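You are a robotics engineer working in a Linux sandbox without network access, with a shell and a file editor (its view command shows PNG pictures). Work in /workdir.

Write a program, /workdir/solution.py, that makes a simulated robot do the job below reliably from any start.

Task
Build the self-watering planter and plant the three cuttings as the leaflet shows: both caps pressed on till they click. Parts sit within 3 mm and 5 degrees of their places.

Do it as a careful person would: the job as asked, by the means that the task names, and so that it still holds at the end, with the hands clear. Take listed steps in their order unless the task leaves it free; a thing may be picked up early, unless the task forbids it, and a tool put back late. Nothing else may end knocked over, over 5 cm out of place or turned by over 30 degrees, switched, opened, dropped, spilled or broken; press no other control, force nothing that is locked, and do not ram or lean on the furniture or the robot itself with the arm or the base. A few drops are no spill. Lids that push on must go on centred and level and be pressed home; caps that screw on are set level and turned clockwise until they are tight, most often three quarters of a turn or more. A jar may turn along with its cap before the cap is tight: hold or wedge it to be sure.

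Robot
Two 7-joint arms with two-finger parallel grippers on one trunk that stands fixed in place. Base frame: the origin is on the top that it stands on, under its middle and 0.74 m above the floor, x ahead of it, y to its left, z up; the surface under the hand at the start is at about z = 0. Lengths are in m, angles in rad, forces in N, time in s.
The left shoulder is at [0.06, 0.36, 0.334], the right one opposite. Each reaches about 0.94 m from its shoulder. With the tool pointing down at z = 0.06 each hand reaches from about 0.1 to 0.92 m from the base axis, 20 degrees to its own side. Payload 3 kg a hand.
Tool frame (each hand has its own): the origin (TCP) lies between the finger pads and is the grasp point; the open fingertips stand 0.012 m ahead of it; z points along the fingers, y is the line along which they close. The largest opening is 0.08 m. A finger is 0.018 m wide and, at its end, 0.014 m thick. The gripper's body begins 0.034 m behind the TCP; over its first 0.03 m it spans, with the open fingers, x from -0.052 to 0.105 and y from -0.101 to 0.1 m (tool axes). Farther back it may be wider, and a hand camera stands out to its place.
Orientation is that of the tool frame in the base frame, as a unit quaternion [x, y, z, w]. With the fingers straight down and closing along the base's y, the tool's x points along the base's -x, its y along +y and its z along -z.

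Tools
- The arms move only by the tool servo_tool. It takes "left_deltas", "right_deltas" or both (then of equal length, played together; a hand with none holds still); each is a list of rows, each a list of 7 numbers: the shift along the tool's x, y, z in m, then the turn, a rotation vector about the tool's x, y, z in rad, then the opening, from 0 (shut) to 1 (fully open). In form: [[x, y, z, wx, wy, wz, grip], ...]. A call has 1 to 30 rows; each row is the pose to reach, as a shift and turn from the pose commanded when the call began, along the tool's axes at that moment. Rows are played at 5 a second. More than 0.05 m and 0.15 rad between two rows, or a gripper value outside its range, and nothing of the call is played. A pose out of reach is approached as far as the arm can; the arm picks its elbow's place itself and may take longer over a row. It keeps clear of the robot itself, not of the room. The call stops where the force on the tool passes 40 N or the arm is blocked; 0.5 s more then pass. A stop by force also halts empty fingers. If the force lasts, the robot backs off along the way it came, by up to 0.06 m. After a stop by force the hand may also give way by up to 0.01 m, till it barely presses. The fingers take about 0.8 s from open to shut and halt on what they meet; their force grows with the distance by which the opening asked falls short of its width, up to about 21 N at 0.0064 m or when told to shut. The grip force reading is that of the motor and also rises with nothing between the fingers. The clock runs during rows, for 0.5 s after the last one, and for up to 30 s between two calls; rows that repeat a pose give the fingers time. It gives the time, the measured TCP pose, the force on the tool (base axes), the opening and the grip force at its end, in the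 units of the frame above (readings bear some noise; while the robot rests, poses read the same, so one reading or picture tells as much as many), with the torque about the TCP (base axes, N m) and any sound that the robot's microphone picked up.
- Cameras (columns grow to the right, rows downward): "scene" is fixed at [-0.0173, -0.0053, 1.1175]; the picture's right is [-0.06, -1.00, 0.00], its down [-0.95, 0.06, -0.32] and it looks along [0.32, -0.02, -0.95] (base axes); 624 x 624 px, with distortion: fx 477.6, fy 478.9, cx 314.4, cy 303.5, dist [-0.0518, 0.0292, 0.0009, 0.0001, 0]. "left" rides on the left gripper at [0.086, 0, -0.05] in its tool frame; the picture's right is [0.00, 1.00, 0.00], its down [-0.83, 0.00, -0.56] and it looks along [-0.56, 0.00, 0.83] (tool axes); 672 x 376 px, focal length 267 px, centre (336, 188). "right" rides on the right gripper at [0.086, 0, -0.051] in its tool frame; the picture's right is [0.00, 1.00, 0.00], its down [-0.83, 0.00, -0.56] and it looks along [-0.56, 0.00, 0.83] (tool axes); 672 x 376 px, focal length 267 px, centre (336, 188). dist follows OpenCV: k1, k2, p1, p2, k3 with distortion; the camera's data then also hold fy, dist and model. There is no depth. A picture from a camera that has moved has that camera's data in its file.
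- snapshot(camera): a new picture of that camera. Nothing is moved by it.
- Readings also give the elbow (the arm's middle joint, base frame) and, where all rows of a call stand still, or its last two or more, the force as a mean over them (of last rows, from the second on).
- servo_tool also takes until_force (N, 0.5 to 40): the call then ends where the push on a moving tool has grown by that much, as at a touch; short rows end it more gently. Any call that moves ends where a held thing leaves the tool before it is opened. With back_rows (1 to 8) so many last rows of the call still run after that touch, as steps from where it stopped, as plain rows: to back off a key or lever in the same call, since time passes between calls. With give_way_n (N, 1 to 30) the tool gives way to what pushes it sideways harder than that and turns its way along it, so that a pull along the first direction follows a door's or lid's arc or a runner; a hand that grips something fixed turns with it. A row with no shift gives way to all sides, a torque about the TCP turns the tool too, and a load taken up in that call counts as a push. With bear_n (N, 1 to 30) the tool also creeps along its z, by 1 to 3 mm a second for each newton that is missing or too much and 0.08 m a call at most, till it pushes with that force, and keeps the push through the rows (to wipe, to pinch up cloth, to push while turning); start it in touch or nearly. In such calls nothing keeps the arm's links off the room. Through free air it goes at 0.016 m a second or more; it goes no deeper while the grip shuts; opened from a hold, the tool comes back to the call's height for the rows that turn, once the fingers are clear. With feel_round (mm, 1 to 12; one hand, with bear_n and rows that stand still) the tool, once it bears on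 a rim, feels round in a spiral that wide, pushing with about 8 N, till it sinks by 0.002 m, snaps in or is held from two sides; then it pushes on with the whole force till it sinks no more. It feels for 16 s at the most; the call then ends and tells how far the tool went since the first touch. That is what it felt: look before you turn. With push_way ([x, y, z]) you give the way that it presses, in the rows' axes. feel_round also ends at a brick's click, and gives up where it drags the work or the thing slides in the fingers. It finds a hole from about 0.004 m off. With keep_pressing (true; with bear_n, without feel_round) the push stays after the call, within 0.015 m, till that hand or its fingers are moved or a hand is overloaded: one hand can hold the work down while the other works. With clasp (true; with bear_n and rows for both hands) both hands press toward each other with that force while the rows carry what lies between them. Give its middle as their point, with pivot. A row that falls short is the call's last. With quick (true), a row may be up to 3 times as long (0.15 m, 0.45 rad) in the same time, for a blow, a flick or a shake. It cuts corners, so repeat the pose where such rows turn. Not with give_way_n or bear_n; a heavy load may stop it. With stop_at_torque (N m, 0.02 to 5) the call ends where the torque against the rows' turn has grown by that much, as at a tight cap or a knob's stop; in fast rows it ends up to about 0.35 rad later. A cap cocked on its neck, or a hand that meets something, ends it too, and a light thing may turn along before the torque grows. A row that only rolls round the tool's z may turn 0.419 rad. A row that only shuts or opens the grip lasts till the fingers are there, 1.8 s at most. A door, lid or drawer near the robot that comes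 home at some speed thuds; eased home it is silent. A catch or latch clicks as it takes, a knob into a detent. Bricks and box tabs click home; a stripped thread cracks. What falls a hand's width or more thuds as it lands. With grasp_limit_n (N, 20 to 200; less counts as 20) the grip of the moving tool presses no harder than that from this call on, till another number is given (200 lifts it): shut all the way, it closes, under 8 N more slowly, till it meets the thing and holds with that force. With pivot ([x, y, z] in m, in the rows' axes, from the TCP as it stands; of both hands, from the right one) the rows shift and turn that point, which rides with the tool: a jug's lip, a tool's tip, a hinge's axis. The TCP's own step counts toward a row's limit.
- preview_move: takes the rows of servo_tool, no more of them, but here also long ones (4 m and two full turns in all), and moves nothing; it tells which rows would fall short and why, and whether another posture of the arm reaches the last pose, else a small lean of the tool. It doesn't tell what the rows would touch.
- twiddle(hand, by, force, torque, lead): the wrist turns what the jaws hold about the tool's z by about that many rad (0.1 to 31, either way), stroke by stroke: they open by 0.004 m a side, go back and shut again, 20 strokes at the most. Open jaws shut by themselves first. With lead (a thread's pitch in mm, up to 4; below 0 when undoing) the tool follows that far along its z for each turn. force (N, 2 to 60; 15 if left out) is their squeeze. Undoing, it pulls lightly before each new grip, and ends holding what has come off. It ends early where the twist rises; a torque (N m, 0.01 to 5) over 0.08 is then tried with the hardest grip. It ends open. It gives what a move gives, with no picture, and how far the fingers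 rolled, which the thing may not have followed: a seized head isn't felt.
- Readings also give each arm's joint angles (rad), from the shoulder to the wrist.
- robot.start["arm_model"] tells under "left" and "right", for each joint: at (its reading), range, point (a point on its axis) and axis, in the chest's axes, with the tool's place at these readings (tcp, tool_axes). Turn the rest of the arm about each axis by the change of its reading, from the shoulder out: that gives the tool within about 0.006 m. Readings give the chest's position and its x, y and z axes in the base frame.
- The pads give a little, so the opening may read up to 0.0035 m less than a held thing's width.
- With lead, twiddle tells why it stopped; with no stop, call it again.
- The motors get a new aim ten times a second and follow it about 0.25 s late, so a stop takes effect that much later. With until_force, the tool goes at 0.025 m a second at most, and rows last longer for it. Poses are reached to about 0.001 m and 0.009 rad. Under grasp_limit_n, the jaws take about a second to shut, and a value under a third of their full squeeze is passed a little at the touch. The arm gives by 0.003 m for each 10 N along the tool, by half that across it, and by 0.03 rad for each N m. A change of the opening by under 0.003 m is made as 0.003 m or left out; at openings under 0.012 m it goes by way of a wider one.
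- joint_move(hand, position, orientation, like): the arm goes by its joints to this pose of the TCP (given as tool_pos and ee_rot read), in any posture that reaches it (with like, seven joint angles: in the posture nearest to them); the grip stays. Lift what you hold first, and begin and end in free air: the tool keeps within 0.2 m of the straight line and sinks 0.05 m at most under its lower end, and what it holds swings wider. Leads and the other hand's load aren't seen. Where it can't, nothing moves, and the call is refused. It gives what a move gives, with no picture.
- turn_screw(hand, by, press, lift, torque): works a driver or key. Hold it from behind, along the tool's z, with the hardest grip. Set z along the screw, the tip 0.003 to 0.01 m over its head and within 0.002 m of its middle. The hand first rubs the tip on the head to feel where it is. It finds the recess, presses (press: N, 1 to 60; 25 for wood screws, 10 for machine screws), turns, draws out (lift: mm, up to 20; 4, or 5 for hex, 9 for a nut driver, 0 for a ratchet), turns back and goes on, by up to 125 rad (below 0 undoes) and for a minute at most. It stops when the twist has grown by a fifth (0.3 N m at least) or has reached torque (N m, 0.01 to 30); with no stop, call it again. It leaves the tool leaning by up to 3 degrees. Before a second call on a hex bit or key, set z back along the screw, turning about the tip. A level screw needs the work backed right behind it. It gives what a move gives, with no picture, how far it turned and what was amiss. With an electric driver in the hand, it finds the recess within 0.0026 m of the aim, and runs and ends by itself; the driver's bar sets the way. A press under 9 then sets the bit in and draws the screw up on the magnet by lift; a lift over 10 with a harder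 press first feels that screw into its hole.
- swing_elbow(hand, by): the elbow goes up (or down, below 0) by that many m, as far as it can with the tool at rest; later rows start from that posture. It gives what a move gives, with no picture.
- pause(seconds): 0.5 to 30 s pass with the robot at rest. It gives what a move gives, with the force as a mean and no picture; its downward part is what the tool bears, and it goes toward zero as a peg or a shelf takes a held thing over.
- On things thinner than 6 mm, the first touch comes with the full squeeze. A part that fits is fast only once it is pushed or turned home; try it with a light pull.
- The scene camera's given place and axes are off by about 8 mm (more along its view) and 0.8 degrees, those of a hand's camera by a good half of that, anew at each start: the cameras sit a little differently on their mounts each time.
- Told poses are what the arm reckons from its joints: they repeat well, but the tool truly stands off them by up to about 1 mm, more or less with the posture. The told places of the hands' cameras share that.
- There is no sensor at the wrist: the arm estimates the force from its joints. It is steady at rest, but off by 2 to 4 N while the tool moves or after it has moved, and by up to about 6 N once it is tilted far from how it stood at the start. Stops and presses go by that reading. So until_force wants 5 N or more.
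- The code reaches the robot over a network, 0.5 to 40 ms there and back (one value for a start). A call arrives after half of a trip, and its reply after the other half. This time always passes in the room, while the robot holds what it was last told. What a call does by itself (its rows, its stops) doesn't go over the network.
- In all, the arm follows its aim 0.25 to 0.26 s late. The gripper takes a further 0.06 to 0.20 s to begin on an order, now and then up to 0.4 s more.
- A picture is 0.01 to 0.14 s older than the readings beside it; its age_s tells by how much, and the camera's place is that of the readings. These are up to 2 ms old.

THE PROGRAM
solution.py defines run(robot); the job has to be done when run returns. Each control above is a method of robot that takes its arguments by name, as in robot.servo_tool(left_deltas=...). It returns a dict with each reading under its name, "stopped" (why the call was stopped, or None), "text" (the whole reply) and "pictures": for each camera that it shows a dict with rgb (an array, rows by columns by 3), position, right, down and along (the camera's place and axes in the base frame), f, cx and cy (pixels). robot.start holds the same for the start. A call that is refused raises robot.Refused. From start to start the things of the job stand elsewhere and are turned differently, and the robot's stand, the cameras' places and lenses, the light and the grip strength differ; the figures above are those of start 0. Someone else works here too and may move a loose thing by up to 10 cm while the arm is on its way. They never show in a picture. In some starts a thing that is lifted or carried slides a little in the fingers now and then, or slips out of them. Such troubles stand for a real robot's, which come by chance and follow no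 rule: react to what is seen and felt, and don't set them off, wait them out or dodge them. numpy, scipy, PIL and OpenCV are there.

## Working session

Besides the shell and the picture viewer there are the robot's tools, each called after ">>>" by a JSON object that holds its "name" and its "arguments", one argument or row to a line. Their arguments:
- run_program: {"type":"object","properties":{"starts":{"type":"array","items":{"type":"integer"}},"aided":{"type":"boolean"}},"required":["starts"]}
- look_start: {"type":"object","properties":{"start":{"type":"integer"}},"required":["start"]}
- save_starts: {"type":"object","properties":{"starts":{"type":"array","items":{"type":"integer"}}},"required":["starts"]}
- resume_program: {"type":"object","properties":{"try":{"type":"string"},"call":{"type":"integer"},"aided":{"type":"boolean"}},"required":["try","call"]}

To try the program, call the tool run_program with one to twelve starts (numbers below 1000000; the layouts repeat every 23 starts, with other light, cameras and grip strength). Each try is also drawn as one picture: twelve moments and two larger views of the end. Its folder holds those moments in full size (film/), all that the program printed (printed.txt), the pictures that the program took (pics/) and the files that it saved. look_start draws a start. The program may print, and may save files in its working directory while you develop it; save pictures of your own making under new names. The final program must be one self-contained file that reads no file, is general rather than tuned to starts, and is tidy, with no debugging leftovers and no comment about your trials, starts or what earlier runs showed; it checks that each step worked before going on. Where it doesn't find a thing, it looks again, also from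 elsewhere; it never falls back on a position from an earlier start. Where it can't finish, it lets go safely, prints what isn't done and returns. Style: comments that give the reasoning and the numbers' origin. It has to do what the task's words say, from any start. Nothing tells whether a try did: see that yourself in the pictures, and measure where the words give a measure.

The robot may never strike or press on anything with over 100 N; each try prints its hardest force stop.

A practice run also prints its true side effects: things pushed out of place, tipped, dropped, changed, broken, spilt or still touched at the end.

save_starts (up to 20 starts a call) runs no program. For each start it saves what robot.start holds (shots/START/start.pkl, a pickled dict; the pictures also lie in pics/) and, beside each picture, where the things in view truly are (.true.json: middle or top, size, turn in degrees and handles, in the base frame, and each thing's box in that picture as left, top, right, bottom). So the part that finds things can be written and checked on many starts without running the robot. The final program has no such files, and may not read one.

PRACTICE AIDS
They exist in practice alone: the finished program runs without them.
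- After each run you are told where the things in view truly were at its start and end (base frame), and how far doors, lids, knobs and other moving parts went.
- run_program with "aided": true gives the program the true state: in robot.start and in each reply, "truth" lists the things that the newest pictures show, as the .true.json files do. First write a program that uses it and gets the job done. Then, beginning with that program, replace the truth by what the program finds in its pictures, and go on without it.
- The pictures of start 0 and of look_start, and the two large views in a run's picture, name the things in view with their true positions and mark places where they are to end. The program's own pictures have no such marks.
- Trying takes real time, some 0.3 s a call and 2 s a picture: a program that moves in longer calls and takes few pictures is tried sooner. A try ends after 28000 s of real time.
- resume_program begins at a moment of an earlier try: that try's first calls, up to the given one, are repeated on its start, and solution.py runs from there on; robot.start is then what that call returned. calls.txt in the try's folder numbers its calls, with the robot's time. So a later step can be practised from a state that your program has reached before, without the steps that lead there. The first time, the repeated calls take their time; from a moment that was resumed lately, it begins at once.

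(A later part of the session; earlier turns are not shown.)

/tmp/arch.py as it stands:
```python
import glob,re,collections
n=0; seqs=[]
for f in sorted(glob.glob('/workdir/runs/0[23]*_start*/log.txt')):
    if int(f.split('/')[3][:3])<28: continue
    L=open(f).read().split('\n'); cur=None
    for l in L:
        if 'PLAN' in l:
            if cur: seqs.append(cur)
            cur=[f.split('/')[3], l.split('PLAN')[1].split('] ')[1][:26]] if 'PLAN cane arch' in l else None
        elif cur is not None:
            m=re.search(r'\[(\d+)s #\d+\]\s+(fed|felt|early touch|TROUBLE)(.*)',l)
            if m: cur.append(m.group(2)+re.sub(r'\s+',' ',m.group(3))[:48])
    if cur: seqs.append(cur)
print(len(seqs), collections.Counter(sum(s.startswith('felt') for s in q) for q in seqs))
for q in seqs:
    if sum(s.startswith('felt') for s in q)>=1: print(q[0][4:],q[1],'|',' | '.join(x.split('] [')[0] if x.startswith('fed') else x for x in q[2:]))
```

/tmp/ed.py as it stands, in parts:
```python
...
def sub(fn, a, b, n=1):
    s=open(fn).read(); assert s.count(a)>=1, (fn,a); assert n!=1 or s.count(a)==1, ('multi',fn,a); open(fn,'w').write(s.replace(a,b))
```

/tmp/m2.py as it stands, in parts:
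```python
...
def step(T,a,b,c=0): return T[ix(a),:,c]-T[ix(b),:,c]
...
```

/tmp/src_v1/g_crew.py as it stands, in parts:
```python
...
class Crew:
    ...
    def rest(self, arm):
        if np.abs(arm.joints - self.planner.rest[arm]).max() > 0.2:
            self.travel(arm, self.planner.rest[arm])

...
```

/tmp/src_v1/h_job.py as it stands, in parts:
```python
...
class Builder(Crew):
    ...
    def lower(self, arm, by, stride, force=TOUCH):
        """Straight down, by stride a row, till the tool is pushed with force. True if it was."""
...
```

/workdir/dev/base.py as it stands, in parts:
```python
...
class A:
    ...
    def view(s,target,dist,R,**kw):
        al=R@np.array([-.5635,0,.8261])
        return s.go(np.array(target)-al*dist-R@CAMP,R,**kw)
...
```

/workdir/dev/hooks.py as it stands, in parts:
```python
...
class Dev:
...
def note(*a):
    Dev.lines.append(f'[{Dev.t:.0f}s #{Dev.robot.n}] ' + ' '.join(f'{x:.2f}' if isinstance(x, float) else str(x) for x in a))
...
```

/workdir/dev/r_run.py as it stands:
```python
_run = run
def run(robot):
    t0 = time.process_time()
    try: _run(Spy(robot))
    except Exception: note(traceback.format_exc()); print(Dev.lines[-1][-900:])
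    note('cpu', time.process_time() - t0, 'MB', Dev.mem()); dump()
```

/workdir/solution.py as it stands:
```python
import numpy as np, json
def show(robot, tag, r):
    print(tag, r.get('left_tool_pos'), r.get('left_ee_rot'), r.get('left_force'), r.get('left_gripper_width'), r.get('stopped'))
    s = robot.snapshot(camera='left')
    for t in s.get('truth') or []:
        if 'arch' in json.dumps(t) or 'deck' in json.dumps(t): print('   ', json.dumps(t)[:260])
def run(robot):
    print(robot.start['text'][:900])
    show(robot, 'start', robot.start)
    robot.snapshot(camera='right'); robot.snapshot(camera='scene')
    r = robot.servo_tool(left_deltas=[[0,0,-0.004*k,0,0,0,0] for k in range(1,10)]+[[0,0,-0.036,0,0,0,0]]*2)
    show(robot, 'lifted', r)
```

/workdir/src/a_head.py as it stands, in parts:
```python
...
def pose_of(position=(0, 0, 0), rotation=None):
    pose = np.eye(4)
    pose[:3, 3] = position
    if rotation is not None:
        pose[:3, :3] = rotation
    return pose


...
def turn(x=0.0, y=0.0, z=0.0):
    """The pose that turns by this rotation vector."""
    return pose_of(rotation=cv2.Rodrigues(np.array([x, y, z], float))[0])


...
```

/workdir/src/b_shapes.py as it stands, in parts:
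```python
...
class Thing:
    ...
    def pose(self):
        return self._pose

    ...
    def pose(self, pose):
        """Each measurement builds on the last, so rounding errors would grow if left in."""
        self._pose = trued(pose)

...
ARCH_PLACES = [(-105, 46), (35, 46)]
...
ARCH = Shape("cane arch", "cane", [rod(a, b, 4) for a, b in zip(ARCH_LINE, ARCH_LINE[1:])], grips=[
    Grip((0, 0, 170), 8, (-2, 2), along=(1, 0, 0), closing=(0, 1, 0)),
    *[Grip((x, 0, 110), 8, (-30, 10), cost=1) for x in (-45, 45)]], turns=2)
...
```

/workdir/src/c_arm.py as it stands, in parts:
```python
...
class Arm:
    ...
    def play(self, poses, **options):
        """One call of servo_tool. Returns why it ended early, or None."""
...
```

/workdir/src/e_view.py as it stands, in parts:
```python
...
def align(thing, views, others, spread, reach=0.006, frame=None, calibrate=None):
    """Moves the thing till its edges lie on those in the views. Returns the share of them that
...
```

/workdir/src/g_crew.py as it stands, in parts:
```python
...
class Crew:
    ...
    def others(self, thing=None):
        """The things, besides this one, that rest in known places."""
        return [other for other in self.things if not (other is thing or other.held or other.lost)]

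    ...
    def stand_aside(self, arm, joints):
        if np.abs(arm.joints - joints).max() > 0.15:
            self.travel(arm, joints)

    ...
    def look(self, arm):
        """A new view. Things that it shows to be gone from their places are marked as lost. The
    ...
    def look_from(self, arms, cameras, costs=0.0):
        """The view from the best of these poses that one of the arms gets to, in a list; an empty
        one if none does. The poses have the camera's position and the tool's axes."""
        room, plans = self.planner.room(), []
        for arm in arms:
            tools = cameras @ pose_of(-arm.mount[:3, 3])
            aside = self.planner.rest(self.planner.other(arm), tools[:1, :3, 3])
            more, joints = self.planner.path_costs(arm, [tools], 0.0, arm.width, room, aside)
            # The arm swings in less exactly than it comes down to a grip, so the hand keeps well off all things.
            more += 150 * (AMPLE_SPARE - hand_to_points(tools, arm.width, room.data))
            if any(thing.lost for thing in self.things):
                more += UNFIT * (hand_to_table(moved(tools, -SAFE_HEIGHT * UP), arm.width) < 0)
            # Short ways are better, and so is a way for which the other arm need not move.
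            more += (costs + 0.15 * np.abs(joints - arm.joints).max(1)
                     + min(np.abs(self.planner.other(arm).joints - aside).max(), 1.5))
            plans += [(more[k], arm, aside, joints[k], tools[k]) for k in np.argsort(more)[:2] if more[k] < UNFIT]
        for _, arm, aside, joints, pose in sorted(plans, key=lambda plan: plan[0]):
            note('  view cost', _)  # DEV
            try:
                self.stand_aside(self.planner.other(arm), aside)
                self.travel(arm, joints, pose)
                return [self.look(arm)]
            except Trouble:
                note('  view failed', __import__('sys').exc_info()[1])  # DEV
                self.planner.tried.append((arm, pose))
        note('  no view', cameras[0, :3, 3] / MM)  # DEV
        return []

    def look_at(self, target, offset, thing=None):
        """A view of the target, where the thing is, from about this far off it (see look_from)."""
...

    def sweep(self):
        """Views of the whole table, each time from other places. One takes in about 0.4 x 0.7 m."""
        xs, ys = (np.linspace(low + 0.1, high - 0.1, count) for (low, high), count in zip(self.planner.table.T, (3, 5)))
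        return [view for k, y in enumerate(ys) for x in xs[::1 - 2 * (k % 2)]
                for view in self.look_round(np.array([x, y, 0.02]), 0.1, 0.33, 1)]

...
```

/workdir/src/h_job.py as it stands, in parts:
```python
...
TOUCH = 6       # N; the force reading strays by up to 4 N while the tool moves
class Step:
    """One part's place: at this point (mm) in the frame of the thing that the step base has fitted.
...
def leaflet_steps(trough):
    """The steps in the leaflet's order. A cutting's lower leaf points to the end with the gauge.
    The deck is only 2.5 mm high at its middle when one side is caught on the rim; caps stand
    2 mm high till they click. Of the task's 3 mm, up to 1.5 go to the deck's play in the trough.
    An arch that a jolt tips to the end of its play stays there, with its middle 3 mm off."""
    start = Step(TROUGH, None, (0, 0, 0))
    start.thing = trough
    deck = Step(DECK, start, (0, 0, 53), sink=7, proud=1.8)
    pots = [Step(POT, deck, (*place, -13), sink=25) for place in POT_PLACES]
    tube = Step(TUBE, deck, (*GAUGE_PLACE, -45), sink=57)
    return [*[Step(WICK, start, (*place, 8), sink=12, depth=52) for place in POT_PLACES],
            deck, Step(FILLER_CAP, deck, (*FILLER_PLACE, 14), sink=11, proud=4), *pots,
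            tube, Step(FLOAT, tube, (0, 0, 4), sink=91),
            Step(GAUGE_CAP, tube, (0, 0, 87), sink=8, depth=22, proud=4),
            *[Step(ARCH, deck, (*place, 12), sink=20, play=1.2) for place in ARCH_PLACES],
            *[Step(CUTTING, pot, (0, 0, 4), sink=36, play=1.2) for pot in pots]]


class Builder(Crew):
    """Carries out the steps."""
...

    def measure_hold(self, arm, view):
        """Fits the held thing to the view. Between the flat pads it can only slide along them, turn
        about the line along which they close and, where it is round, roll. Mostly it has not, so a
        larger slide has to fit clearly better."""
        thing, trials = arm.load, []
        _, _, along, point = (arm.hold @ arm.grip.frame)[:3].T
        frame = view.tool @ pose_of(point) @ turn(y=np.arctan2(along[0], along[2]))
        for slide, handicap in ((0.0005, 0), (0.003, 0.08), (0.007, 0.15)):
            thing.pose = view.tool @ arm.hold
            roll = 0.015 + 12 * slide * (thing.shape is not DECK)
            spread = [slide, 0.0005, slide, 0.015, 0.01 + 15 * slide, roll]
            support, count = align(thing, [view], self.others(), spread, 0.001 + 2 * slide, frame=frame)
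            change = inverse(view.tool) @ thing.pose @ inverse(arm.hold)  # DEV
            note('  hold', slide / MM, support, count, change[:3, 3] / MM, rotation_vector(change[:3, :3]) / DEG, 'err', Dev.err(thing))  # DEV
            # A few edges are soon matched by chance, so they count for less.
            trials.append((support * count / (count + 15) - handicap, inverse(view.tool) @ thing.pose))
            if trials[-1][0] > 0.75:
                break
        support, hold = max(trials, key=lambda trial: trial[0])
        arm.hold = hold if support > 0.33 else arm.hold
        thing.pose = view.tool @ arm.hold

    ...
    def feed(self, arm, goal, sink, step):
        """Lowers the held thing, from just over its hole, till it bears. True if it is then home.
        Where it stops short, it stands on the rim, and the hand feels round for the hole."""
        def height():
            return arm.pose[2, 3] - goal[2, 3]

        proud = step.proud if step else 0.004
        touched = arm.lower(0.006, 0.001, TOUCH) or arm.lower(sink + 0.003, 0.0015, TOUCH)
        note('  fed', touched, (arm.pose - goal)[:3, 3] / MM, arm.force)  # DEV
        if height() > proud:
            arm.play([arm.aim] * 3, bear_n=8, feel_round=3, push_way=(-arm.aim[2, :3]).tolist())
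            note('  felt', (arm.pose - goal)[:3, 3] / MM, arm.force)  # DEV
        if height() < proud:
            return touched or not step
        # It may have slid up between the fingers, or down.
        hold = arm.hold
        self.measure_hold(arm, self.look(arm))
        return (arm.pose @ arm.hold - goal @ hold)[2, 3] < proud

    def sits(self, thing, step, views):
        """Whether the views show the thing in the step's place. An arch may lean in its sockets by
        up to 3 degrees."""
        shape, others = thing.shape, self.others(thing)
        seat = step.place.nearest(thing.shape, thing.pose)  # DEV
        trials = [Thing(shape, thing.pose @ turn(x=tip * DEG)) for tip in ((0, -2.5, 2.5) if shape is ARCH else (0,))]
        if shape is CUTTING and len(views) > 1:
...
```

```bash
cd /workdir && cp bak/solution_clean_046.py solution.py && grep -n -A22 "PLAN cane arch.*p38y90" runs/038_start231/log.txt | cut -c1-150 | tail -14; cat >> /tmp/arch.py <<'E'
import numpy as np
h=[float(re.findall(r'-?[\d.]+',q[2].split('] [')[0].split('[')[1])[2]) for q in seqs if len(q)>2 and q[2].startswith('fed') and not any(s.startswith('felt') for s in q)]
print(np.sort(h))
E
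./py /tmp/arch.py | tail -8; cat src/e_view.py
```

```text
415-[1116s #710]   arrived 2 [-0.3 -0.6 -0.6] 0.44
416-[1119s #713]   hold 0.50 0.87 145 [ 0.   0.1 -0.1] [-0.  -0.2 -0. ] err None
417-[1119s #713]   measure deck 1.00 73 0.82343346 [-1.4  0.3  0.4] err None
418-[1121s #716]   hold 0.50 0.78 145 [ 0.1 -0.   0. ] [ 0.  -0.  -0.1] err None
419-[1121s #716]   hold 3.00 0.87 152 [ 1.8  0.1 -2.9] [0.2 0.1 0.1] err None
420-[1121s #716]   hold 7.00 0.89 149 [ 4.2  0.1 -3.6] [ 0.2 -1.6  0.2] err None
421-[1121s #716]   measure deck 1.00 73 0.83244044 [-0.4  0.1  0.4] err None
422-[1128s #720]   fed True [ 0.6 -0.   3.3] [-1.3 -0.1  1.5]
423-[1145s #721]   felt [0.5 1.2 2.6] [-1.1 -3.3  8.2]
424-[1152s #725]   sits cane arch 0.92 199 0.6173415 [ 0.6  1.1 -0.1] 2.93 err None
425-[1152s #725]   TRUE None 3.88
426-[1152s #725]   centre 3.88
427-[1162s #730]   refed [-1.   1.2 -3. ] [-0.3  2.7  2.3]
428-[1168s #734]   sits cane arch 0.50 284 0.79686713 [-0.4  0.   0.1] 2.03 err None
start243 g 0 p3y90 p3y90 0.06 True | fed True [ 0. 0.8 19.4 | felt [ 1.8 0.8 -3.4] [-0.7 2.1 6. ]
start243 g 0 p9y89 p9y90 0.05 True | fed True [-0.7 1.2 18.9 | felt [-2.4 0.4 -1.3] [-0.3 1.5 1.7]
[-5.1 -2.4 -1.9 -1.6 -1.3 -1.1 -1.  -1.  -0.9 -0.8 -0.8 -0.8 -0.8 -0.7
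 -0.7 -0.6 -0.6 -0.5 -0.5 -0.5 -0.5 -0.5 -0.4 -0.4 -0.4 -0.4 -0.4 -0.4
 -0.4 -0.4 -0.4 -0.4 -0.4 -0.4 -0.3 -0.3 -0.3 -0.3 -0.3 -0.3 -0.3 -0.3
 -0.3 -0.3 -0.3 -0.2 -0.2 -0.2 -0.2 -0.2 -0.2 -0.1 -0.1 -0.1 -0.1 -0.1
 -0.1 -0.1 -0.1  0.  -0.  -0.   0.  -0.  -0.   0.  -0.  -0.   0.   0.1
  0.1  0.1  0.1  0.1  0.1  0.2  0.2  0.2  0.2  0.3  0.3  0.5  0.6  0.9]


# ----------------------------------------------------------------------------- pictures

# A colour's tones are the logarithms of its brightness, of red over green and of blue over green.
# Light and shade change only the first. DARK is added to each level to calm the grain in shadows.
TONES, DARK = np.array([[1 / 3, 1, 0], [1 / 3, -1, -1], [1 / 3, 0, 1]], np.float32), 12
TABLE_RGB = np.array([62, 78, 73])      # each camera's gains are set so that the table reads this
# The things' tones as measured in such pictures, and then how far each of the three spreads.
COLOURS = {
    "table": (4.4, -0.2, -0.06, 0.35, 0.03, 0.025), "room": (4.8, -0.03, 0.02, 0.6, 0.04, 0.06),
    "grey": (4.3, -0.03, -0.01, 0.3, 0.025, 0.025), "white": (5.35, -0.02, -0.01, 0.15, 0.025, 0.025),
    "print": (5.0, -0.01, -0.03, 0.4, 0.035, 0.035), "wood": (4.7, 0.15, -0.29, 0.3, 0.025, 0.035),
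    "cane": (4.4, 0.18, -0.48, 0.25, 0.04, 0.055), "cream": (4.65, 0.035, -0.155, 0.35, 0.035, 0.025),
    "clear": (4.9, -0.1, -0.01, 0.18, 0.025, 0.02), "blue": (4.3, -0.41, 0.39, 0.55, 0.13, 0.09),
    "clay": (3.9, 0.59, -0.23, 0.5, 0.12, 0.07), "red": (4.1, 0.95, -0.2, 0.35, 0.13, 0.1),
    "green": (3.8, -0.66, -0.43, 0.35, 0.1, 0.08), "leaf": (3.9, -0.35, -0.48, 0.3, 0.09, 0.12),
    "brown": (3.75, 0.16, -0.16, 0.28, 0.055, 0.055)}


def edge_strength(slopes, brighter):
    """How clear edges are, from rows of the colours' slopes across them (see circle_mark)."""
    return np.where(brighter[:, None] == 0, np.linalg.norm(slopes, axis=2),
                    (-brighter[:, None] * slopes.sum(2) / np.sqrt(3)).clip(0))


class View:
    """A picture of a hand's camera, with where it was taken and what of the robot is in it."""

    def __init__(self, arm, picture, balls, held=None):
        self.arm, self.balls = arm, balls
        self.rgb = picture["rgb"]
        self.told = camera_pose(picture)
        self.focal = picture["f"]
        self.centre = np.array([picture["cx"], picture["cy"]]) - 0.5    # pixels count from 0
        self.tool = self.told @ inverse(arm.mount)      # has one more digit than the tool's reading
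        self.width = arm.width
        self.held = held and Thing(held.shape, self.tool @ arm.hold)

    @property
    def pose(self):
        return self.told @ self.arm.camera_error

    def local(self, points):
        pose = self.pose
        return (points - pose[:3, 3]) @ pose[:3, :3]

    def pixels(self, points):
        local = self.local(points)
        return self.focal * local[..., :2] / np.maximum(local[..., 2:], 0.001) + self.centre

    def points(self, pixels, depths):
        """The points that lie behind these pixels, this far along the camera's axis."""
        flat = np.c_[(pixels - self.centre) / self.focal, np.ones(len(pixels))]
        return placed(self.pose, flat * np.reshape(depths, (-1, 1)))

    def sample(self, image, pixels):
        pixels = pixels.astype(np.float32)
        return cv2.remap(image, pixels[..., 0], pixels[..., 1], cv2.INTER_LINEAR,
                         borderMode=cv2.BORDER_REPLICATE)

    def to_robot(self, points):
        """At which share of the way to each point the line of sight meets the fingers or links."""
        eye = self.pose[:3, 3]
        lows, highs = (corners[:4, None] for corners in hand_boxes(self.width))
        start = placed(inverse(self.tool), eye)
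        rays = placed(inverse(self.tool), points) - start + 1e-9
        meets = np.stack([(lows - 0.001 - start) / rays, (highs + 0.001 - start) / rays])
        enter, leave = meets.min(0).max(2), meets.max(0).min(2)
        shares = np.where(enter < leave, enter / 1.1, np.inf).min(0)        # with their shadows
        middles = self.balls[:, :3] - eye
        nearest = unit(points - eye) @ middles.T
        inside = nearest ** 2 - (np.sum(middles * middles, 1) - self.balls[:, 3] ** 2)
        k, ball = np.nonzero((inside > 0) & (nearest > 0))
        reach = nearest[k, ball] - np.sqrt(inside[k, ball])
        np.minimum.at(shares, k, reach / np.linalg.norm(points[k] - eye, axis=1))
        return shares

    def to_things(self, points, things):
        """At which share of the way to each point the line of sight first meets one of the things,
        and that thing's colour there."""
        shares, colours = np.full(len(points), np.inf), np.full(len(points), None)
        eye = self.pose[:3, 3]
        ways = unit(points - eye)
        for thing in things:
            back = inverse(thing.pose)
            for piece in thing.shape.pieces:
                toward = placed(thing.pose, piece.middle) - eye
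                near = np.flatnonzero(toward @ toward - (ways @ toward) ** 2 < piece.extent ** 2)
                if len(near):
                    enter, leave = piece.span(placed(back, eye), placed(back, points[near]))
                    met = (enter < leave) & (enter < shares[near]) & (leave > 0)
                    shares[near[met]] = enter[met]
                    colours[near[met]] = piece.colour or thing.shape.colour
        return shares, colours

    def behind_things(self, points, things, reach=0.995):
        return self.to_things(points, things)[0] < reach

    @cached_property
    def tones(self):
        return np.log(cv2.GaussianBlur(self.rgb * self.arm.gains, (0, 0), 0.7) + DARK) @ TONES

    def likeness(self, colour):
        """How well each pixel fits the colour, from 0 to 1; 0.5 at three spreads off."""
        means, spreads = np.array(COLOURS[colour]).reshape(2, 3)
        off = cv2.transform(self.tones, np.c_[np.diag(1 / spreads), -means / spreads])
        return 1 / (1 + np.square(cv2.transform(off * off, np.full((1, 3), 1 / 9))))

    def backdrop(self, things, table):
        """What the picture would show if there were only these things on the table: the depth at
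        each pixel, how well the pixel fits a colour that would be there or just beside it, and
        whether two colours meet there."""
        height, width = self.rgb.shape[:2]
        rows, columns = np.mgrid[1.5:height:4, 1.5:width:4]
        eye = self.pose[:3, 3]
        ends = self.points(np.c_[columns.ravel(), rows.ravel()], 1.0)
        floor = eye[2] / np.maximum(eye[2] - ends[:, 2], 0.01)
        spots = (eye + floor[:, None] * (ends - eye))[:, :2]
        depths, colours = self.to_things(ends, things + [self.held] * bool(self.held))
        colours[depths == np.inf] = "room"
        colours[(depths == np.inf) & ((spots > table[0]) & (spots < table[1])).all(1)] = "table"
        robot = self.to_robot(ends)
        colours[robot < np.minimum(depths, floor)] = "room"

        def enlarged(values, widen=1):
            image = cv2.dilate(values.reshape(rows.shape).astype(np.float32), np.ones((widen, widen)))
            return cv2.resize(image, (width, height), interpolation=cv2.INTER_NEAREST)

        areas = {colour: enlarged(colours == colour, 3) for colour in set(colours)}
        fits = np.max([self.likeness(colour) * area for colour, area in areas.items()], 0)
        return enlarged(np.minimum.reduce([depths, floor, robot])), fits, sum(areas.values()) > 1

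    @cached_property
    def bare(self):
        """1 where the picture shows nothing but the table for 2 px around."""
        return cv2.erode((self.likeness("table") > 0.5).astype(np.uint8), np.ones((5, 5)))

    def misses(self, thing):
        """Whether the picture shows the bare table where much of the thing should be."""
        probes = placed(thing.pose, thing.shape.probes)
        pixels = self.pixels(probes[self.frames(probes)])
        return len(pixels) > len(probes) / 2 and self.sample(self.bare, pixels[None]).mean() > 0.4

    def frames(self, points):
        pixels = self.pixels(points)
        return ((self.local(points)[:, 2] > 0.03) & (pixels > 3).all(1)
                & (pixels < np.array(self.rgb.shape[1::-1]) - 4).all(1))

    def sees(self, points, things=()):
        seen = self.frames(points)
        seen[seen] = self.to_robot(points[seen]) > 1
        seen[seen] = ~self.behind_things(points[seen], things)
        return seen

    def edges_of(self, thing, others):
        """Where the picture should show edges of the thing: points on it, the edges' outward
        directions in the picture, and which side is the brighter (see circle_mark)."""
        shape, found = thing.shape, []
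        if self.local(thing.middle)[2] < 0.03:
            return np.zeros((0, 3)), np.zeros((0, 2)), np.zeros(0)
        for piece in shape.outlined:
            corners = placed(thing.pose, piece.corners)
            pixels = self.pixels(corners)
            loop = cv2.convexHull(pixels.astype(np.float32), returnPoints=False)[:, 0]
            loop = np.r_[loop, loop[0]]
            sides = np.diff(pixels[loop], axis=0)
            marks = np.r_[0, np.cumsum(np.linalg.norm(sides, axis=1))]
            places = np.interp(np.arange(0.5, marks[-1], max(2.0, marks[-1] / 160)),
                               marks, np.arange(len(loop)))
            k, share = places.astype(int), (places % 1)[:, None]
            points = corners[loop[k]] * (1 - share) + corners[loop[k + 1]] * share
            normals = unit(sides[k, ::-1] * [1, -1])
            # An outline that lies over another piece of the same thing shows no sure edge.
            beside = self.points(self.pixels(points) + 1.5 * normals, self.local(points)[:, 2])
            free = ~self.behind_things(beside, [thing], reach=np.inf)
            found.append((points[free], normals[free], np.zeros(free.sum())))
        if shape.marks:
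            points = placed(thing.pose, shape.marks[0])
            outward = shape.marks[1] @ thing.pose[:3, :3].T
            along = self.pixels(points + 1e-4 * np.cross(thing.pose[:3, 2], outward)) - self.pixels(points)
            # Seen at under 12 degrees, the edges on a face run into each other.
            free = ((unit(self.pose[:3, 3] - points) @ thing.pose[:3, 2] > 0.2)
                    & ~self.behind_things(points + 0.001 * thing.pose[:3, 2], [thing]))
            found.append((points[free], unit(along[free, ::-1] * [-1, 1]), shape.marks[2][free]))
        if not found:
            return np.zeros((0, 3)), np.zeros((0, 2)), np.zeros(0)
        points, normals, brighter = (np.concatenate(column) for column in zip(*found))
        seen = self.sees(points, others)
        return points[seen], normals[seen], brighter[seen]

    def finger_edges(self):
        """The same for two edges on each finger, where its dark pad meets the metal."""
        points, normals = [], []
        for side in (-1, 1):
            for ends in (((9, 9.5, -4), (9, 9.36, 8)), ((6, 6.94, -7), (-6, 6.94, -7))):
                line = placed(self.tool, (np.linspace(*ends, 12) * MM + [0, self.width / 2, 0]) * [1, side, 1])
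                across = unit(np.diff(self.pixels(line), axis=0).mean(0))[::-1] * [1, -1]
                points += list(line)
                normals += [side * np.sign(across[0]) * across] * len(line)
        return np.array(points), np.array(normals), np.full(len(points), -1)

    @cached_property
    def smooth(self):
        return cv2.GaussianBlur(self.rgb, (0, 0), 0.9)

    def best_shift(self, pixels, normals, brighter, reach):
        """The shift within reach (px) that lays most of these edges on edges of the picture."""
        shifts = np.mgrid[-reach:reach + 1, -reach:reach + 1].reshape(2, -1).T
        some = slice(None, None, len(pixels) // 150 + 1)
        slopes = sum(0.5 * side * self.sample(self.smooth, (pixels + side * normals)[some, None] + shifts)
                     for side in (-1, 1))
        shown = np.tanh(edge_strength(slopes, brighter[some]) / 12).mean(0)
        return shifts[np.argmax(shown * (1 - 0.15 * np.sum(shifts ** 2, 1) / reach ** 2))]

    def nearest_edges(self, pixels, normals, brighter, reach):
        """How far out along the normals the clearest edge within reach (px) lies, and whether
        there is one."""
        steps = np.arange(-reach - 2, reach + 2.01, 0.5)
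        line = pixels[:, None] + steps[:, None] * normals[:, None]
        aside = (normals[:, ::-1] * [1, -1])[:, None]
        image = self.rgb.astype(np.float32)
        colours = np.mean([self.sample(image, line + k * aside) for k in (-0.7, 0, 0.7)], 0)
        slopes = 2 * gaussian_filter1d(colours, 1.4, axis=1, order=1)       # per pixel
        strength = edge_strength(slopes, brighter)
        peaks = ((strength >= np.roll(strength, 1, 1)) & (strength >= np.roll(strength, -1, 1))
                 & (np.abs(steps) <= reach))
        best = np.argmax(strength * peaks * np.exp(-0.5 * (steps / reach) ** 2), 1)
        best, row = best.clip(1, len(steps) - 2), np.arange(len(pixels))
        before, top, after = (strength[row, best + k] for k in (-1, 0, 1))
        offsets = steps[best] + 0.25 * (before - after) / np.minimum(before - 2 * top + after, -1e-6)
        return offsets, peaks[row, best] & (top > 3)        # grain stays under 3 levels a pixel


def colour_shown(thing, views, others):
    """How well the views show the thing's colour where they see it, from 0 to 1; 1 if they do not."""
    probes, fits = placed(thing.pose, thing.shape.probes), []
    for view in views:
        pixels = view.pixels(probes[view.sees(probes, others + [view.held] * bool(view.held))])
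        fits += list(view.sample(view.likeness(thing.shape.colour), pixels[None])[0]) if len(pixels) else []
    return np.mean(fits) if len(fits) > 10 else 1.0


def align(thing, views, others, spread, reach=0.006, frame=None, calibrate=None):
    """Moves the thing till its edges lie on those in the views. Returns the share of them that
    is found there and their number.

    spread says how far it may have shifted along, and turned about, the axes of frame (the
    base's, at the thing's middle, if left out); 0 holds it. reach is how far off it may be at
    first. With calibrate, an arm, that arm's camera error is solved for as well; once that is
    small, the edges of its fingers tie the camera to the TCP.
    """
    frame = pose_of(thing.middle) if frame is None else frame
    # The unknowns: the thing's shift and turn, the camera's, and how far blur widens outlines.
    spread = np.r_[spread, np.repeat([0.006, 0.01], 3) * (calibrate is not None), 0.3]
    total, support = np.zeros(13), np.zeros(0, bool)
    for first, share in zip([True] + [False] * 5, (1, 0.7, 0.5, 0.3, 0, 0)):
        sights = [(view, True, *view.edges_of(thing, others + [view.held] * bool(view.held and not thing.held)))
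                  for view in views]
        sights += [(view, False, *view.finger_edges()) for view in views if view.arm is calibrate and reach < 0.01]
        slopes, errors, scales, found, owns = [], [], [], [], []
        for view, own, points, normals, brighter in sights:
            if not len(points):
                continue
            local = view.local(points)
            pixel_reach = round(np.clip(share * reach * view.focal / np.median(local[:, 2]), 2, 14))
            pixels, shift = view.pixels(points), np.zeros(2)
            if first:
                shift = view.best_shift(pixels, normals, brighter, pixel_reach)
                pixel_reach = max(pixel_reach // 2, 2)
            offsets, good = view.nearest_edges(pixels + shift, normals, brighter, pixel_reach)
            # How a point's picture moves along its normal as the point moves.
            pull = view.focal / local[:, 2:] * np.c_[
                normals, -np.sum(normals * local[:, :2], 1) / local[:, 2]]
            framed = own * pull @ view.pose[:3, :3].T @ frame[:3, :3]
            slopes.append(np.c_[
                framed, np.cross(placed(inverse(frame), points), framed),
                -np.c_[pull, np.cross(local, pull)] * (view.arm is calibrate), brighter == 0])
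            errors.append(offsets + normals @ shift - total[12] * (brighter == 0))
            scales.append(np.full(len(points), pixel_reach / 5 + np.linalg.norm(shift) / 3))
            found.append(good)
            owns.append(np.full(len(points), own))
        if not any(map(any, owns)):
            return 0.0, 0
        slopes, errors, scales, found, owns = map(np.concatenate, (slopes, errors, scales, found, owns))
        slopes, step = slopes * spread, np.zeros(13)
        for _ in range(6):
            # Cauchy weights. Neighbouring points err alike, so each counts as if 1.5 px off.
            weights = found / (1 + ((errors - slopes @ step) / scales) ** 2) / 1.5 ** 2
            step = np.linalg.solve(slopes.T * weights @ slopes + np.eye(13),
                                   slopes.T * weights @ errors - total / np.maximum(spread, 1e-9))
        support = (found & (np.abs(errors - slopes @ step) < 1))[owns]
        step *= spread
        total += step
        thing.pose = frame @ moved(turn(*step[3:6]), step[:3]) @ inverse(frame) @ thing.pose
        if calibrate is not None:
            calibrate.camera_error = calibrate.camera_error @ moved(turn(*step[9:12]), step[6:9])
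    return support.mean(), len(support)
```

```bash
cd /workdir && cat dev/ed.py && cat > /tmp/e1.py <<'E'
from ed import sub
h, g = 'src/h_job.py', 'src/g_crew.py'
sub(h, '''    def measure_hold(self, arm, view):
        """Fits the held thing to the view. Between the flat pads it can only slide along them, turn
        about the line along which they close and, where it is round, roll. Mostly it has not, so a
        larger slide has to fit clearly better."""''',
'''    def measure_hold(self, arm, view, *across):
        """Fits the held thing to the hand's view, and to any from across. Between the flat pads it can
        only slide along them, turn about the line along which they close and, where it is round, roll.
        Mostly it has not, so a larger slide has to fit clearly better."""''')
sub(h, '''align(thing, [view], self.others(), spread, 0.001 + 2 * slide, frame=frame)''',
       '''align(thing, [view, *across], self.others(), spread, 0.001 + 2 * slide, frame=frame)''')
sub(h, '''        touched = arm.lower(0.006, 0.001, TOUCH) or arm.lower(sink + 0.003, 0.0015, TOUCH)
        note('  fed', touched, (arm.pose - goal)[:3, 3] / MM, arm.force)  # DEV
        if height() > proud:
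            arm.play([arm.aim] * 3, bear_n=8, feel_round=3, push_way=(-arm.aim[2, :3]).tolist())
            note('  felt', (arm.pose - goal)[:3, 3] / MM, arm.force)  # DEV
        if height() < proud:
            return touched or not step
        # It may have slid up between the fingers, or down.
        hold = arm.hold
        self.measure_hold(arm, self.look(arm))
        return (arm.pose @ arm.hold - goal @ hold)[2, 3] < proud
''', '''        touched = arm.lower(0.006, 0.001, TOUCH) or arm.lower(sink + 0.003, 0.0015, TOUCH)
        note('  fed', touched, (arm.pose - goal)[:3, 3] / MM, arm.force)  # DEV
        short = height() > proud
        if short:
            arm.play([arm.aim] * 3, bear_n=8, feel_round=3, push_way=(-arm.aim[2, :3]).tolist())
            note('  felt', (arm.pose - goal)[:3, 3] / MM, arm.force)  # DEV
        # An arch that has turned between the pads gets nearly as low with its legs 12 mm off, beside
        # the sockets. The hand's own camera sees it edge on, and so does not show that.
        across = self.look_across(arm) if short and arm.load.shape is ARCH else []
        if height() < proud and not across:
            return touched or not step
        # It may also have slid up between the fingers, or down.
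        home = goal @ arm.hold
        self.measure_hold(arm, self.look(arm), *across)
        off = (arm.pose @ arm.hold - home)[:3, 3]
        note('  off', off / MM, len(across), 'err', Dev.err(arm.load))  # DEV
        return off[2] < max(proud, 0.006 * bool(across)) and np.hypot(*off[:2]) < 0.006
''')
sub(h, '''*[Step(ARCH, deck, (*place, 12), sink=20, play=1.2) for place in ARCH_PLACES],''',
       '''*[Step(ARCH, deck, (*place, 12), sink=20, proud=2, play=1.2) for place in ARCH_PLACES],''')
sub(g, '''        """The view from the best of these poses that one of the arms gets to, in a list; an empty
        one if none does. The poses have the camera's position and the tool's axes."""
        room, plans = self.planner.room(), []
        for arm in arms:
            tools = cameras @ pose_of(-arm.mount[:3, 3])
            aside = self.planner.rest(self.planner.other(arm), tools[:1, :3, 3])
''', '''        """The view from the best of these poses that one of the arms gets to, in a list; an empty
        one if none does. The poses have the camera's position and the tool's axes. An arm that
        holds something stays as it is."""
        room, plans = self.planner.room(), []
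        for arm in (arm for arm in arms if not arm.load):
            tools, other = cameras @ pose_of(-arm.mount[:3, 3]), self.planner.other(arm)
            aside = other.joints if other.load else self.planner.rest(other, tools[:1, :3, 3])
''')
sub(g, '''            more += (costs + 0.15 * np.abs(joints - arm.joints).max(1)
                     + min(np.abs(self.planner.other(arm).joints - aside).max(), 1.5))
''', '''            more += costs + 0.15 * np.abs(joints - arm.joints).max(1) + min(np.abs(other.joints - aside).max(), 1.5)
''')
sub(g, '''    def sweep(self):
''', '''    def look_across(self, arm):
        """The other hand's view of what this one holds, from about the line along which the fingers
        close (see look_from). Meanwhile the thing is on the map as if it stood there."""
        thing, other, views = arm.load, self.planner.other(arm), []
        thing.pose, thing.held, thing.sure, waiting = arm.pose @ arm.hold, False, False, other.joints
        Dev.tag = 'across'  # DEV
        try:
            for side in (-1, 1):
                views = views or self.look_at(thing.middle, 0.24 * side * arm.pose[:3, 1] + 0.14 * UP, thing)
            self.stand_aside(other, waiting)
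        finally:
            thing.held = thing.sure = True
        return views

    def sweep(self):
''')
E
./py /tmp/e1.py; cat dev/hooks.py; cat dev/truth.py | head -60; sed -n 1,60p src/b_shapes.py | grep -n "class Thing" ; grep -n -A45 "^class Thing" src/*.py | cut -c1-170 | cut -d- -f3-
```

```text
import re
def sub(fn, a, b, n=1):
    s=open(fn).read(); assert s.count(a)>=1, (fn,a); assert n!=1 or s.count(a)==1, ('multi',fn,a); open(fn,'w').write(s.replace(a,b))


# ---- dev hooks
import pickle, time, traceback
np.set_printoptions(suppress=True, precision=1, linewidth=170)
class Dev:
    truth = []; views = []; lines = []; robot = None; tag = ''; last = None; t = 0
def note(*a):
    Dev.lines.append(f'[{Dev.t:.0f}s #{Dev.robot.n}] ' + ' '.join(f'{x:.2f}' if isinstance(x, float) else str(x) for x in a))
def absorb(reply):
    for t in reply.get('truth') or []:
        if t['name'] in NAMES:
            n = thing_of(t); n.rec = t
            Dev.truth = [o for o in Dev.truth if not (o.shape is n.shape and np.linalg.norm(o.middle - n.middle) < .012)] + [n]
class Spy:
    def __init__(s, r): s.r = r; s.start = r.start; s.Refused = r.Refused; s.n = 0; Dev.robot = s; absorb(r.start)
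    def __getattr__(s, name):
        def call(**k):
            s.n += 1
            if s.n > Dev.most_calls: raise RuntimeError('dev cap on calls')
            try: o = getattr(s.r, name)(**k)
            except s.r.Refused as e:
                note('REFUSED', name, str(e)[:160]); raise
            Dev.t = o.get('time_s', Dev.t)
            if name == 'snapshot': Dev.last = o; absorb(o)
            if o.get('stopped') and 'until_force' not in k: note('STOP', name, o['stopped'][:140])
            if name != 'preview_move' and 'out of reach' in o['text']: note('SHORT', o['text'][o['text'].index('out of reach') - 60:][:200].replace('\n', ' '))
            if 'heard' in o['text']: note('SOUND', name, o['text'][o['text'].index('heard'):][:80].replace('\n', ' '))
            Dev.calls.append((s.n, name, {a: b for a, b in k.items() if 'deltas' not in a}, [o.get(x + y) for x in ('left', 'right') for y in ('_joint angles', '_force', '_tool_pos')]))
            return o
        return call
_view_init = View.__init__
def _spy_view(self, arm, picture, balls, held=None):
    _view_init(self, arm, picture, balls, held)
    self.n = Dev.robot.n; self.truth = Dev.last.get('truth')
    Dev.views.append(dict(n=self.n, side=arm.side, pic={k: v for k, v in picture.items() if k != 'rgb'}, pose=arm.pose.copy(), width=arm.width, balls=balls.astype(np.float32), truth=self.truth, tag=Dev.tag,
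                          held=held and held.shape.name, hold=arm.hold.copy(), mount=arm.mount.copy(), err=arm.camera_error.copy(), gains=arm.gains.copy(), things=[(t.shape.name, t.pose.copy(), t.fitted, t.held) for t in getattr(Dev, 'things', lambda: [])() if not t.lost]))
View.__init__ = _spy_view
def dump():
    pickle.dump(dict(calls=Dev.calls, views=Dev.views, noways=Dev.noways, truth=[t.rec for t in Dev.truth]), open('dev.pkl', 'wb'))
    open('log.txt', 'w').write('\n'.join(Dev.lines) + '\n')
def _near(thing):
    c = [thing_of(t) for t in (Dev.last.get('truth') or []) if NAMES.get(t['name']) is thing.shape]; r = [t for t in (Dev.last.get('truth') or []) if NAMES.get(t['name']) is thing.shape]
    if not c: return None, None
    k = int(np.argmin([np.linalg.norm(t.middle - thing.middle) for t in c])); return c[k], r[k]
def _err(thing):
    t, r = _near(thing)
    return None if t is None else f"{(thing.middle - t.middle) / MM} tilt {tilt_of(thing.pose) / DEG:.1f}/{r['tilt']}" + (f" yaw {yaw_of(thing.pose) / DEG:.1f}/{r['yaw']}" if thing.shape.turns else '')
def _rec(thing):
    t, r = _near(thing)
    return r and (r['centre'], r['foot_top_z'], r['tilt'], r['yaw'])
Dev.err = _err; Dev.rec = _rec
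Dev.pit = lambda w: f"p{np.degrees(np.arctan2(np.hypot(*w.goal[:2, 2]) * np.sign(w.goal[2, 0]), -w.goal[2, 2])):.0f}y{np.degrees(np.arctan2(-w.goal[0, 1], w.goal[1, 1])):.0f}"
Dev.top = lambda: ' '.join('%.2f/%.2f@%d,%d,%d/%d' % l for l in sorted(find.log, reverse=True)[:2])
def _noway(c, arm, joints):
    note('NOWAY', arm.side, arm.joints, joints); Dev.noways.append(dict(side=arm.side, goal=joints, joints=[a.joints for a in c.arms], width=arm.width, fence=c.planner.fence, hold=arm.hold, things=[(t.shape.name, t.pose.copy(), t.held) for t in c.things]))
Dev.noway = _noway; Dev.noways = []
import resource
Dev.mem = lambda: resource.getrusage(resource.RUSAGE_SELF).ru_maxrss // 1024
Dev.most_calls = 1700; Dev.most_troubles = 7; Dev.troubles = 0
def _trouble():
    Dev.troubles += 1
    if Dev.troubles > Dev.most_troubles: raise RuntimeError('dev cap on troubles')
Dev.trouble = _trouble
Dev.calls = []
# truth records -> Things (needs the solution's names in its globals)
NAMES={'planter deck':DECK,'wick':WICK,'inner pot':POT,'pothos cutting':CUTTING,'gauge tube':TUBE,'gauge float':FLOAT,'cane arch':ARCH,'filler cap':FILLER_CAP,'gauge cap':GAUGE_CAP,'leaflet':LEAFLET,'planter trough':TROUGH,'parts board':BOARD}
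def thing_of(t):
    sh=NAMES[t['name']];c=np.array(t['centre'],float)
    if sh in(LEAFLET,BOARD,TROUGH): return Thing(sh,pose_of([c[0],c[1],0])@turn(z=t['yaw']*DEG))
    if sh is WICK and t['tilt']>80: t=dict(t,yaw=t['yaw']+90)
    return Thing(sh,pose_of(c)@turn(z=t['yaw']*DEG)@turn(y=t['tilt']*DEG)@pose_of(-sh.middle))
src/b_shapes.py:149:class Thing:
    def __init__(self, shape, pose):
        self.shape, self.pose = shape, pose
        self.held = False
        self.fitted = False     # sits in its place in the planter
        self.lift = PICK_LIFT   # how far straight up it has to be lifted from where it is
        self.lost = False       # it is not where its pose says
        self.sure = True        # its pose is, or was till it was lost, good enough to plan a grip
        self.set_here = False   # the robot itself has set it where it is
        self.clicked = False    # a cap that was heard to snap on
        self.presses = 0        # how often a cap was pressed in vain since it was set on
        self.early_moves = 3    # how often it may still be moved before its turn

    @property
    def pose(self):
        return self._pose

    @pose.setter
    def pose(self, pose):
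        """Each measurement builds on the last, so rounding errors would grow if left in."""
        self._pose = trued(pose)

    @property
    def middle(self):
        return placed(self.pose, self.shape.middle)

    @property
    def bottom(self):
        return placed(self.pose, self.shape.corners)[:, 2].min()

    @property
    def standing(self):
        return bool(tilt_of(self.pose) < 0.3)

    def set_down(self, spot, upright):
        """Its pose when set down on the spot, by the least turn: upright, or else on its side."""
        tilt = tilt_of(self.pose)
        wanted = 0 if upright else tilt if abs(tilt - np.pi / 2) < 0.3 else np.pi / 2
        hinge = unit(np.cross(UP, self.pose[:3, 2]) + [1e-6, 0, 0])
        pose = turn(*hinge * (wanted - tilt)) @ moved(self.pose, -self.middle)
        return moved(pose, spot - placed(pose, self.shape.corners)[:, 2].min() * UP)


# Places in the frame of the trough or the deck (mm): x runs toward the end with the gauge.
POT_PLACES = [(-115, -8), (-25, -8), (65, -8)]
GAUGE_PLACE = (140, -28)
```

```bash
cd /workdir && cat > dev/r_arch.py <<'E'
# only deck and arches; the believed hold of each arch is turned about the middle of its bow
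_steps = leaflet_steps
def leaflet_steps(trough): return [s for s in _steps(trough) if s.shape in (DECK, ARCH)]
Builder.early_move = lambda self: None
_put = Builder.put
Dev.spoilt = 0
def put(self, arm, way, place, step=None):
    if step and step.shape is ARCH and Dev.spoilt < 2:
        rng = np.random.default_rng(int(abs(arm.pose[0, 3]) * 1e6))
        a = [rng.uniform(2.5, 4.5), rng.uniform(5, 7.5)][Dev.spoilt] * rng.choice([-1, 1]); Dev.spoilt += 1
        note('SPOIL', a)
        arm.hold = arm.hold @ pose_of([0, 0, .126]) @ turn(y=a * DEG) @ pose_of([0, 0, -.126])
    _put(self, arm, way, place, step)
Builder.put = put
Dev.most_calls = 650; Dev.most_troubles = 3
E
./build dev/r_arch.py dev/r_run.py
```

```text
2739 solution.py
```

>>> {"name": "run_program", "arguments": {
  "starts": [2,3,9,8],
  "aided": true
}}

```text
start 2: the program ran to its end; ended at 604 s after 405 calls; force stops 0; side effects: none; picture: runs/048_start2/film.png
truly, at the start (base frame, m): planter deck middle [0.4, 0.496, 0.018], turned 0.0 degrees; wick middle [0.132, -0.057, 0.018], turned -101.0 degrees; inner pot middle [0.414, 0.262, 0.02], turned 30.0 degrees; pothos cutting middle [0.128, 0.163, 0.06], turned -4.0 degrees; wick middle [0.539, -0.087, 0.018], turned 0.0 degrees; inner pot middle [0.422, 0.38, 0.02], turned -178.0 degrees; pothos cutting middle [0.321, -0.146, 0.065], turned -5.0 degrees; wick middle [0.07, -0.228, 0.018], turned 77.0 degrees; inner pot middle [0.489, 0.081, 0.02], turned -166.0 degrees; pothos cutting middle [0.534, -0.259, 0.06], turned 145.0 degrees; gauge tube middle [0.098, 0.042, 0.048], turned 172.0 degrees; gauge float middle [0.235, -0.19, 0.058], turned -90.0 degrees; cane arch middle [0.415, -0.082, 0.092],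 turned -90.0 degrees; cane arch middle [0.415, -0.207, 0.092], turned -90.0 degrees; filler cap middle [0.339, 0.637, 0.01], turned -70.0 degrees; gauge cap middle [0.19, 0.631, 0.015], turned 144.0 degrees
truly, at the end (base frame, m): planter deck middle [0.295, 0.201, 0.071], turned -90.0 degrees; wick middle [0.132, -0.057, 0.018], turned -101.0 degrees; inner pot middle [0.414, 0.262, 0.02], turned 30.0 degrees; pothos cutting middle [0.128, 0.163, 0.06], turned -4.0 degrees; wick middle [0.539, -0.087, 0.018], turned 0.0 degrees; inner pot middle [0.422, 0.38, 0.02], turned -178.0 degrees; pothos cutting middle [0.321, -0.146, 0.065], turned -5.0 degrees; wick middle [0.07, -0.228, 0.018], turned 77.0 degrees; inner pot middle [0.489, 0.081, 0.02], turned -166.0 degrees; pothos cutting middle [0.534, -0.259, 0.06], turned 145.0 degrees; gauge tube middle [0.098, 0.042, 0.048], turned 172.0 degrees; gauge float middle [0.235, -0.19, 0.058], turned -90.0 degrees; cane arch middle [0.341, 0.306, 0.152], turned 90.0 degrees; cane arch middle [0.343, 0.166, 0.153], turned -90.0 degrees; filler cap middle [0.339, 0.637, 0.01], turned -70.0 degrees; gauge cap middle [0.19, 0.631, 0.015], turned 144.0 degrees
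The planter is built and planted.

start 3: the program ran to its end; ended at 498 s after 339 calls; force stops 0; side effects: none; picture: runs/048_start3/film.png
truly, at the start (base frame, m): planter deck middle [0.37, 0.185, 0.018], turned -2.0 degrees; wick middle [0.459, -0.273, 0.018], turned 166.0 degrees; inner pot middle [0.167, 0.059, 0.02], turned -14.0 degrees; wick middle [0.432, -0.141, 0.018], turned 103.0 degrees; inner pot middle [0.443, -0.043, 0.02], turned 143.0 degrees; pothos cutting middle [0.445, -0.642, 0.06], turned 14.0 degrees; wick middle [0.157, -0.269, 0.018], turned -14.0 degrees; inner pot middle [0.113, -0.129, 0.02], turned -88.0 degrees; pothos cutting middle [0.509, -0.451, 0.06], turned -9.0 degrees; gauge tube middle [0.201, -0.135, 0.048], turned -95.0 degrees; cane arch middle [0.415, -0.382, 0.092], turned -90.0 degrees; cane arch middle [0.415, -0.507, 0.092], turned -90.0 degrees; filler cap middle [0.282, 0.373, 0.01], turned 20.0 degrees; gauge cap middle [0.507, 0.305, 0.015], turned -46.0 degrees; leaflet middle [0.639, -0.195, 0.133], turned -92.0 degrees; parts board middle [0.33, -0.445, 0.015], turned -90.0 degrees
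truly, at the end (base frame, m): planter deck middle [0.295, -0.101, 0.071], turned -90.0 degrees; wick middle [0.459, -0.273, 0.018], turned 166.0 degrees; inner pot middle [0.167, 0.059, 0.02], turned -14.0 degrees; pothos cutting middle [0.196, -0.54, 0.06], turned -3.0 degrees; wick middle [0.432, -0.141, 0.018], turned 103.0 degrees; inner pot middle [0.443, -0.043, 0.02], turned 143.0 degrees; pothos cutting middle [0.445, -0.642, 0.06], turned 14.0 degrees; wick middle [0.157, -0.269, 0.018], turned -14.0 degrees; inner pot middle [0.113, -0.129, 0.02], turned -88.0 degrees; pothos cutting middle [0.509, -0.451, 0.06], turned -9.0 degrees; gauge tube middle [0.201, -0.135, 0.048], turned -95.0 degrees; gauge float middle [0.235, -0.49, 0.058], turned -90.0 degrees; cane arch middle [0.341, 0.004, 0.152], turned 90.0 degrees; cane arch middle [0.34, -0.135, 0.153], turned -90.0 degrees; filler cap middle [0.282, 0.373, 0.01], turned 20.0 degrees; gauge cap middle [0.507, 0.305, 0.015], turned -46.0 degrees
The planter is built and planted.

start 9: the program ran to its end; ended at 589 s after 386 calls; force stops 0; side effects: none; picture: runs/048_start9/film.png
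truly, at the start (base frame, m): planter deck middle [0.267, 0.208, 0.018], turned 5.0 degrees; wick middle [0.074, -0.091, 0.018], turned -134.0 degrees; inner pot middle [0.429, 0.045, 0.02], turned 109.0 degrees; pothos cutting middle [0.449, -0.445, 0.06], turned 91.0 degrees; wick middle [0.455, -0.544, 0.018], turned 55.0 degrees; inner pot middle [0.434, -0.054, 0.02], turned -18.0 degrees; wick middle [0.101, -0.242, 0.018], turned 147.0 degrees; inner pot middle [0.38, -0.207, 0.02], turned 85.0 degrees; pothos cutting middle [0.323, -0.624, 0.06], turned -57.0 degrees; gauge float middle [0.185, -0.49, 0.058], turned -90.0 degrees; cane arch middle [0.365, -0.382, 0.092], turned -90.0 degrees; cane arch middle [0.365, -0.507, 0.092], turned -90.0 degrees; filler cap middle [0.201, 0.336, 0.01], turned 166.0 degrees; gauge cap middle [0.282, 0.336, 0.015], turned 128.0 degrees; leaflet middle [0.599, -0.188, 0.133], turned -89.0 degrees; parts board middle [0.28, -0.445, 0.015], turned -90.0 degrees
truly, at the end (base frame, m): planter deck middle [0.244, -0.1, 0.071], turned -90.0 degrees; wick middle [0.074, -0.091, 0.018], turned -134.0 degrees; inner pot middle [0.429, 0.045, 0.02], turned 109.0 degrees; pothos cutting middle [0.449, -0.445, 0.06], turned 91.0 degrees; wick middle [0.455, -0.544, 0.018], turned 55.0 degrees; inner pot middle [0.434, -0.054, 0.02], turned -18.0 degrees; wick middle [0.101, -0.242, 0.018], turned 147.0 degrees; inner pot middle [0.38, -0.207, 0.02], turned 85.0 degrees; pothos cutting middle [0.323, -0.624, 0.06], turned -57.0 degrees; gauge tube middle [0.096, -0.496, 0.048], turned -154.0 degrees; gauge float middle [0.185, -0.49, 0.058], turned -90.0 degrees; cane arch middle [0.29, 0.005, 0.152], turned -90.0 degrees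; cane arch middle [0.29, -0.135, 0.153], turned 90.0 degrees; filler cap middle [0.201, 0.336, 0.01], turned 166.0 degrees; gauge cap middle [0.282, 0.336, 0.015], turned 128.0 degrees
The planter is built and planted.

start 8: the program ran to its end; ended at 556 s after 365 calls; force stops 0; side effects: none; picture: runs/048_start8/film.png
truly, at the start (base frame, m): planter deck middle [0.471, 0.332, 0.018], turned 177.0 degrees; inner pot middle [0.416, 0.12, 0.02], turned -2.0 degrees; pothos cutting middle [0.504, -0.385, 0.06], turned -121.0 degrees; wick middle [0.178, -0.315, 0.018], turned 18.0 degrees; inner pot middle [0.178, -0.053, 0.02], turned -179.0 degrees; pothos cutting middle [0.321, -0.346, 0.065], turned -5.0 degrees; wick middle [0.472, -0.217, 0.018], turned 141.0 degrees; inner pot middle [0.428, -0.155, 0.02], turned -87.0 degrees; pothos cutting middle [0.276, -0.528, 0.06], turned -169.0 degrees; gauge tube middle [0.086, -0.183, 0.048], turned -6.0 degrees; gauge float middle [0.235, -0.39, 0.058], turned -90.0 degrees; cane arch middle [0.415, -0.282, 0.092], turned -90.0 degrees; cane arch middle [0.415, -0.407, 0.092], turned -90.0 degrees; filler cap middle [0.187, 0.187, 0.01], turned -135.0 degrees; leaflet middle [0.665, -0.03, 0.133], turned -91.0 degrees; parts board middle [0.33, -0.345, 0.015], turned -90.0 degrees
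truly, at the end (base frame, m): planter deck middle [0.295, 0.0, 0.071], turned -90.0 degrees; wick middle [0.147, -0.511, 0.018], turned 115.0 degrees; inner pot middle [0.416, 0.12, 0.02], turned -2.0 degrees; pothos cutting middle [0.504, -0.385, 0.06], turned -121.0 degrees; wick middle [0.178, -0.315, 0.018], turned 18.0 degrees; inner pot middle [0.178, -0.053, 0.02], turned -179.0 degrees; pothos cutting middle [0.321, -0.346, 0.065], turned -5.0 degrees; wick middle [0.472, -0.217, 0.018], turned 141.0 degrees; inner pot middle [0.428, -0.155, 0.02], turned -87.0 degrees; pothos cutting middle [0.276, -0.528, 0.06], turned -169.0 degrees; gauge tube middle [0.086, -0.183, 0.048], turned -6.0 degrees; gauge float middle [0.235, -0.39, 0.058], turned -90.0 degrees; cane arch middle [0.34, 0.106, 0.152], turned -90.0 degrees; cane arch middle [0.341, -0.035, 0.152], turned 90.0 degrees; filler cap middle [0.187, 0.187, 0.01], turned -135.0 degrees; gauge cap middle [0.365, 0.449, 0.015], turned -69.0 degrees
The planter is built and planted.
```

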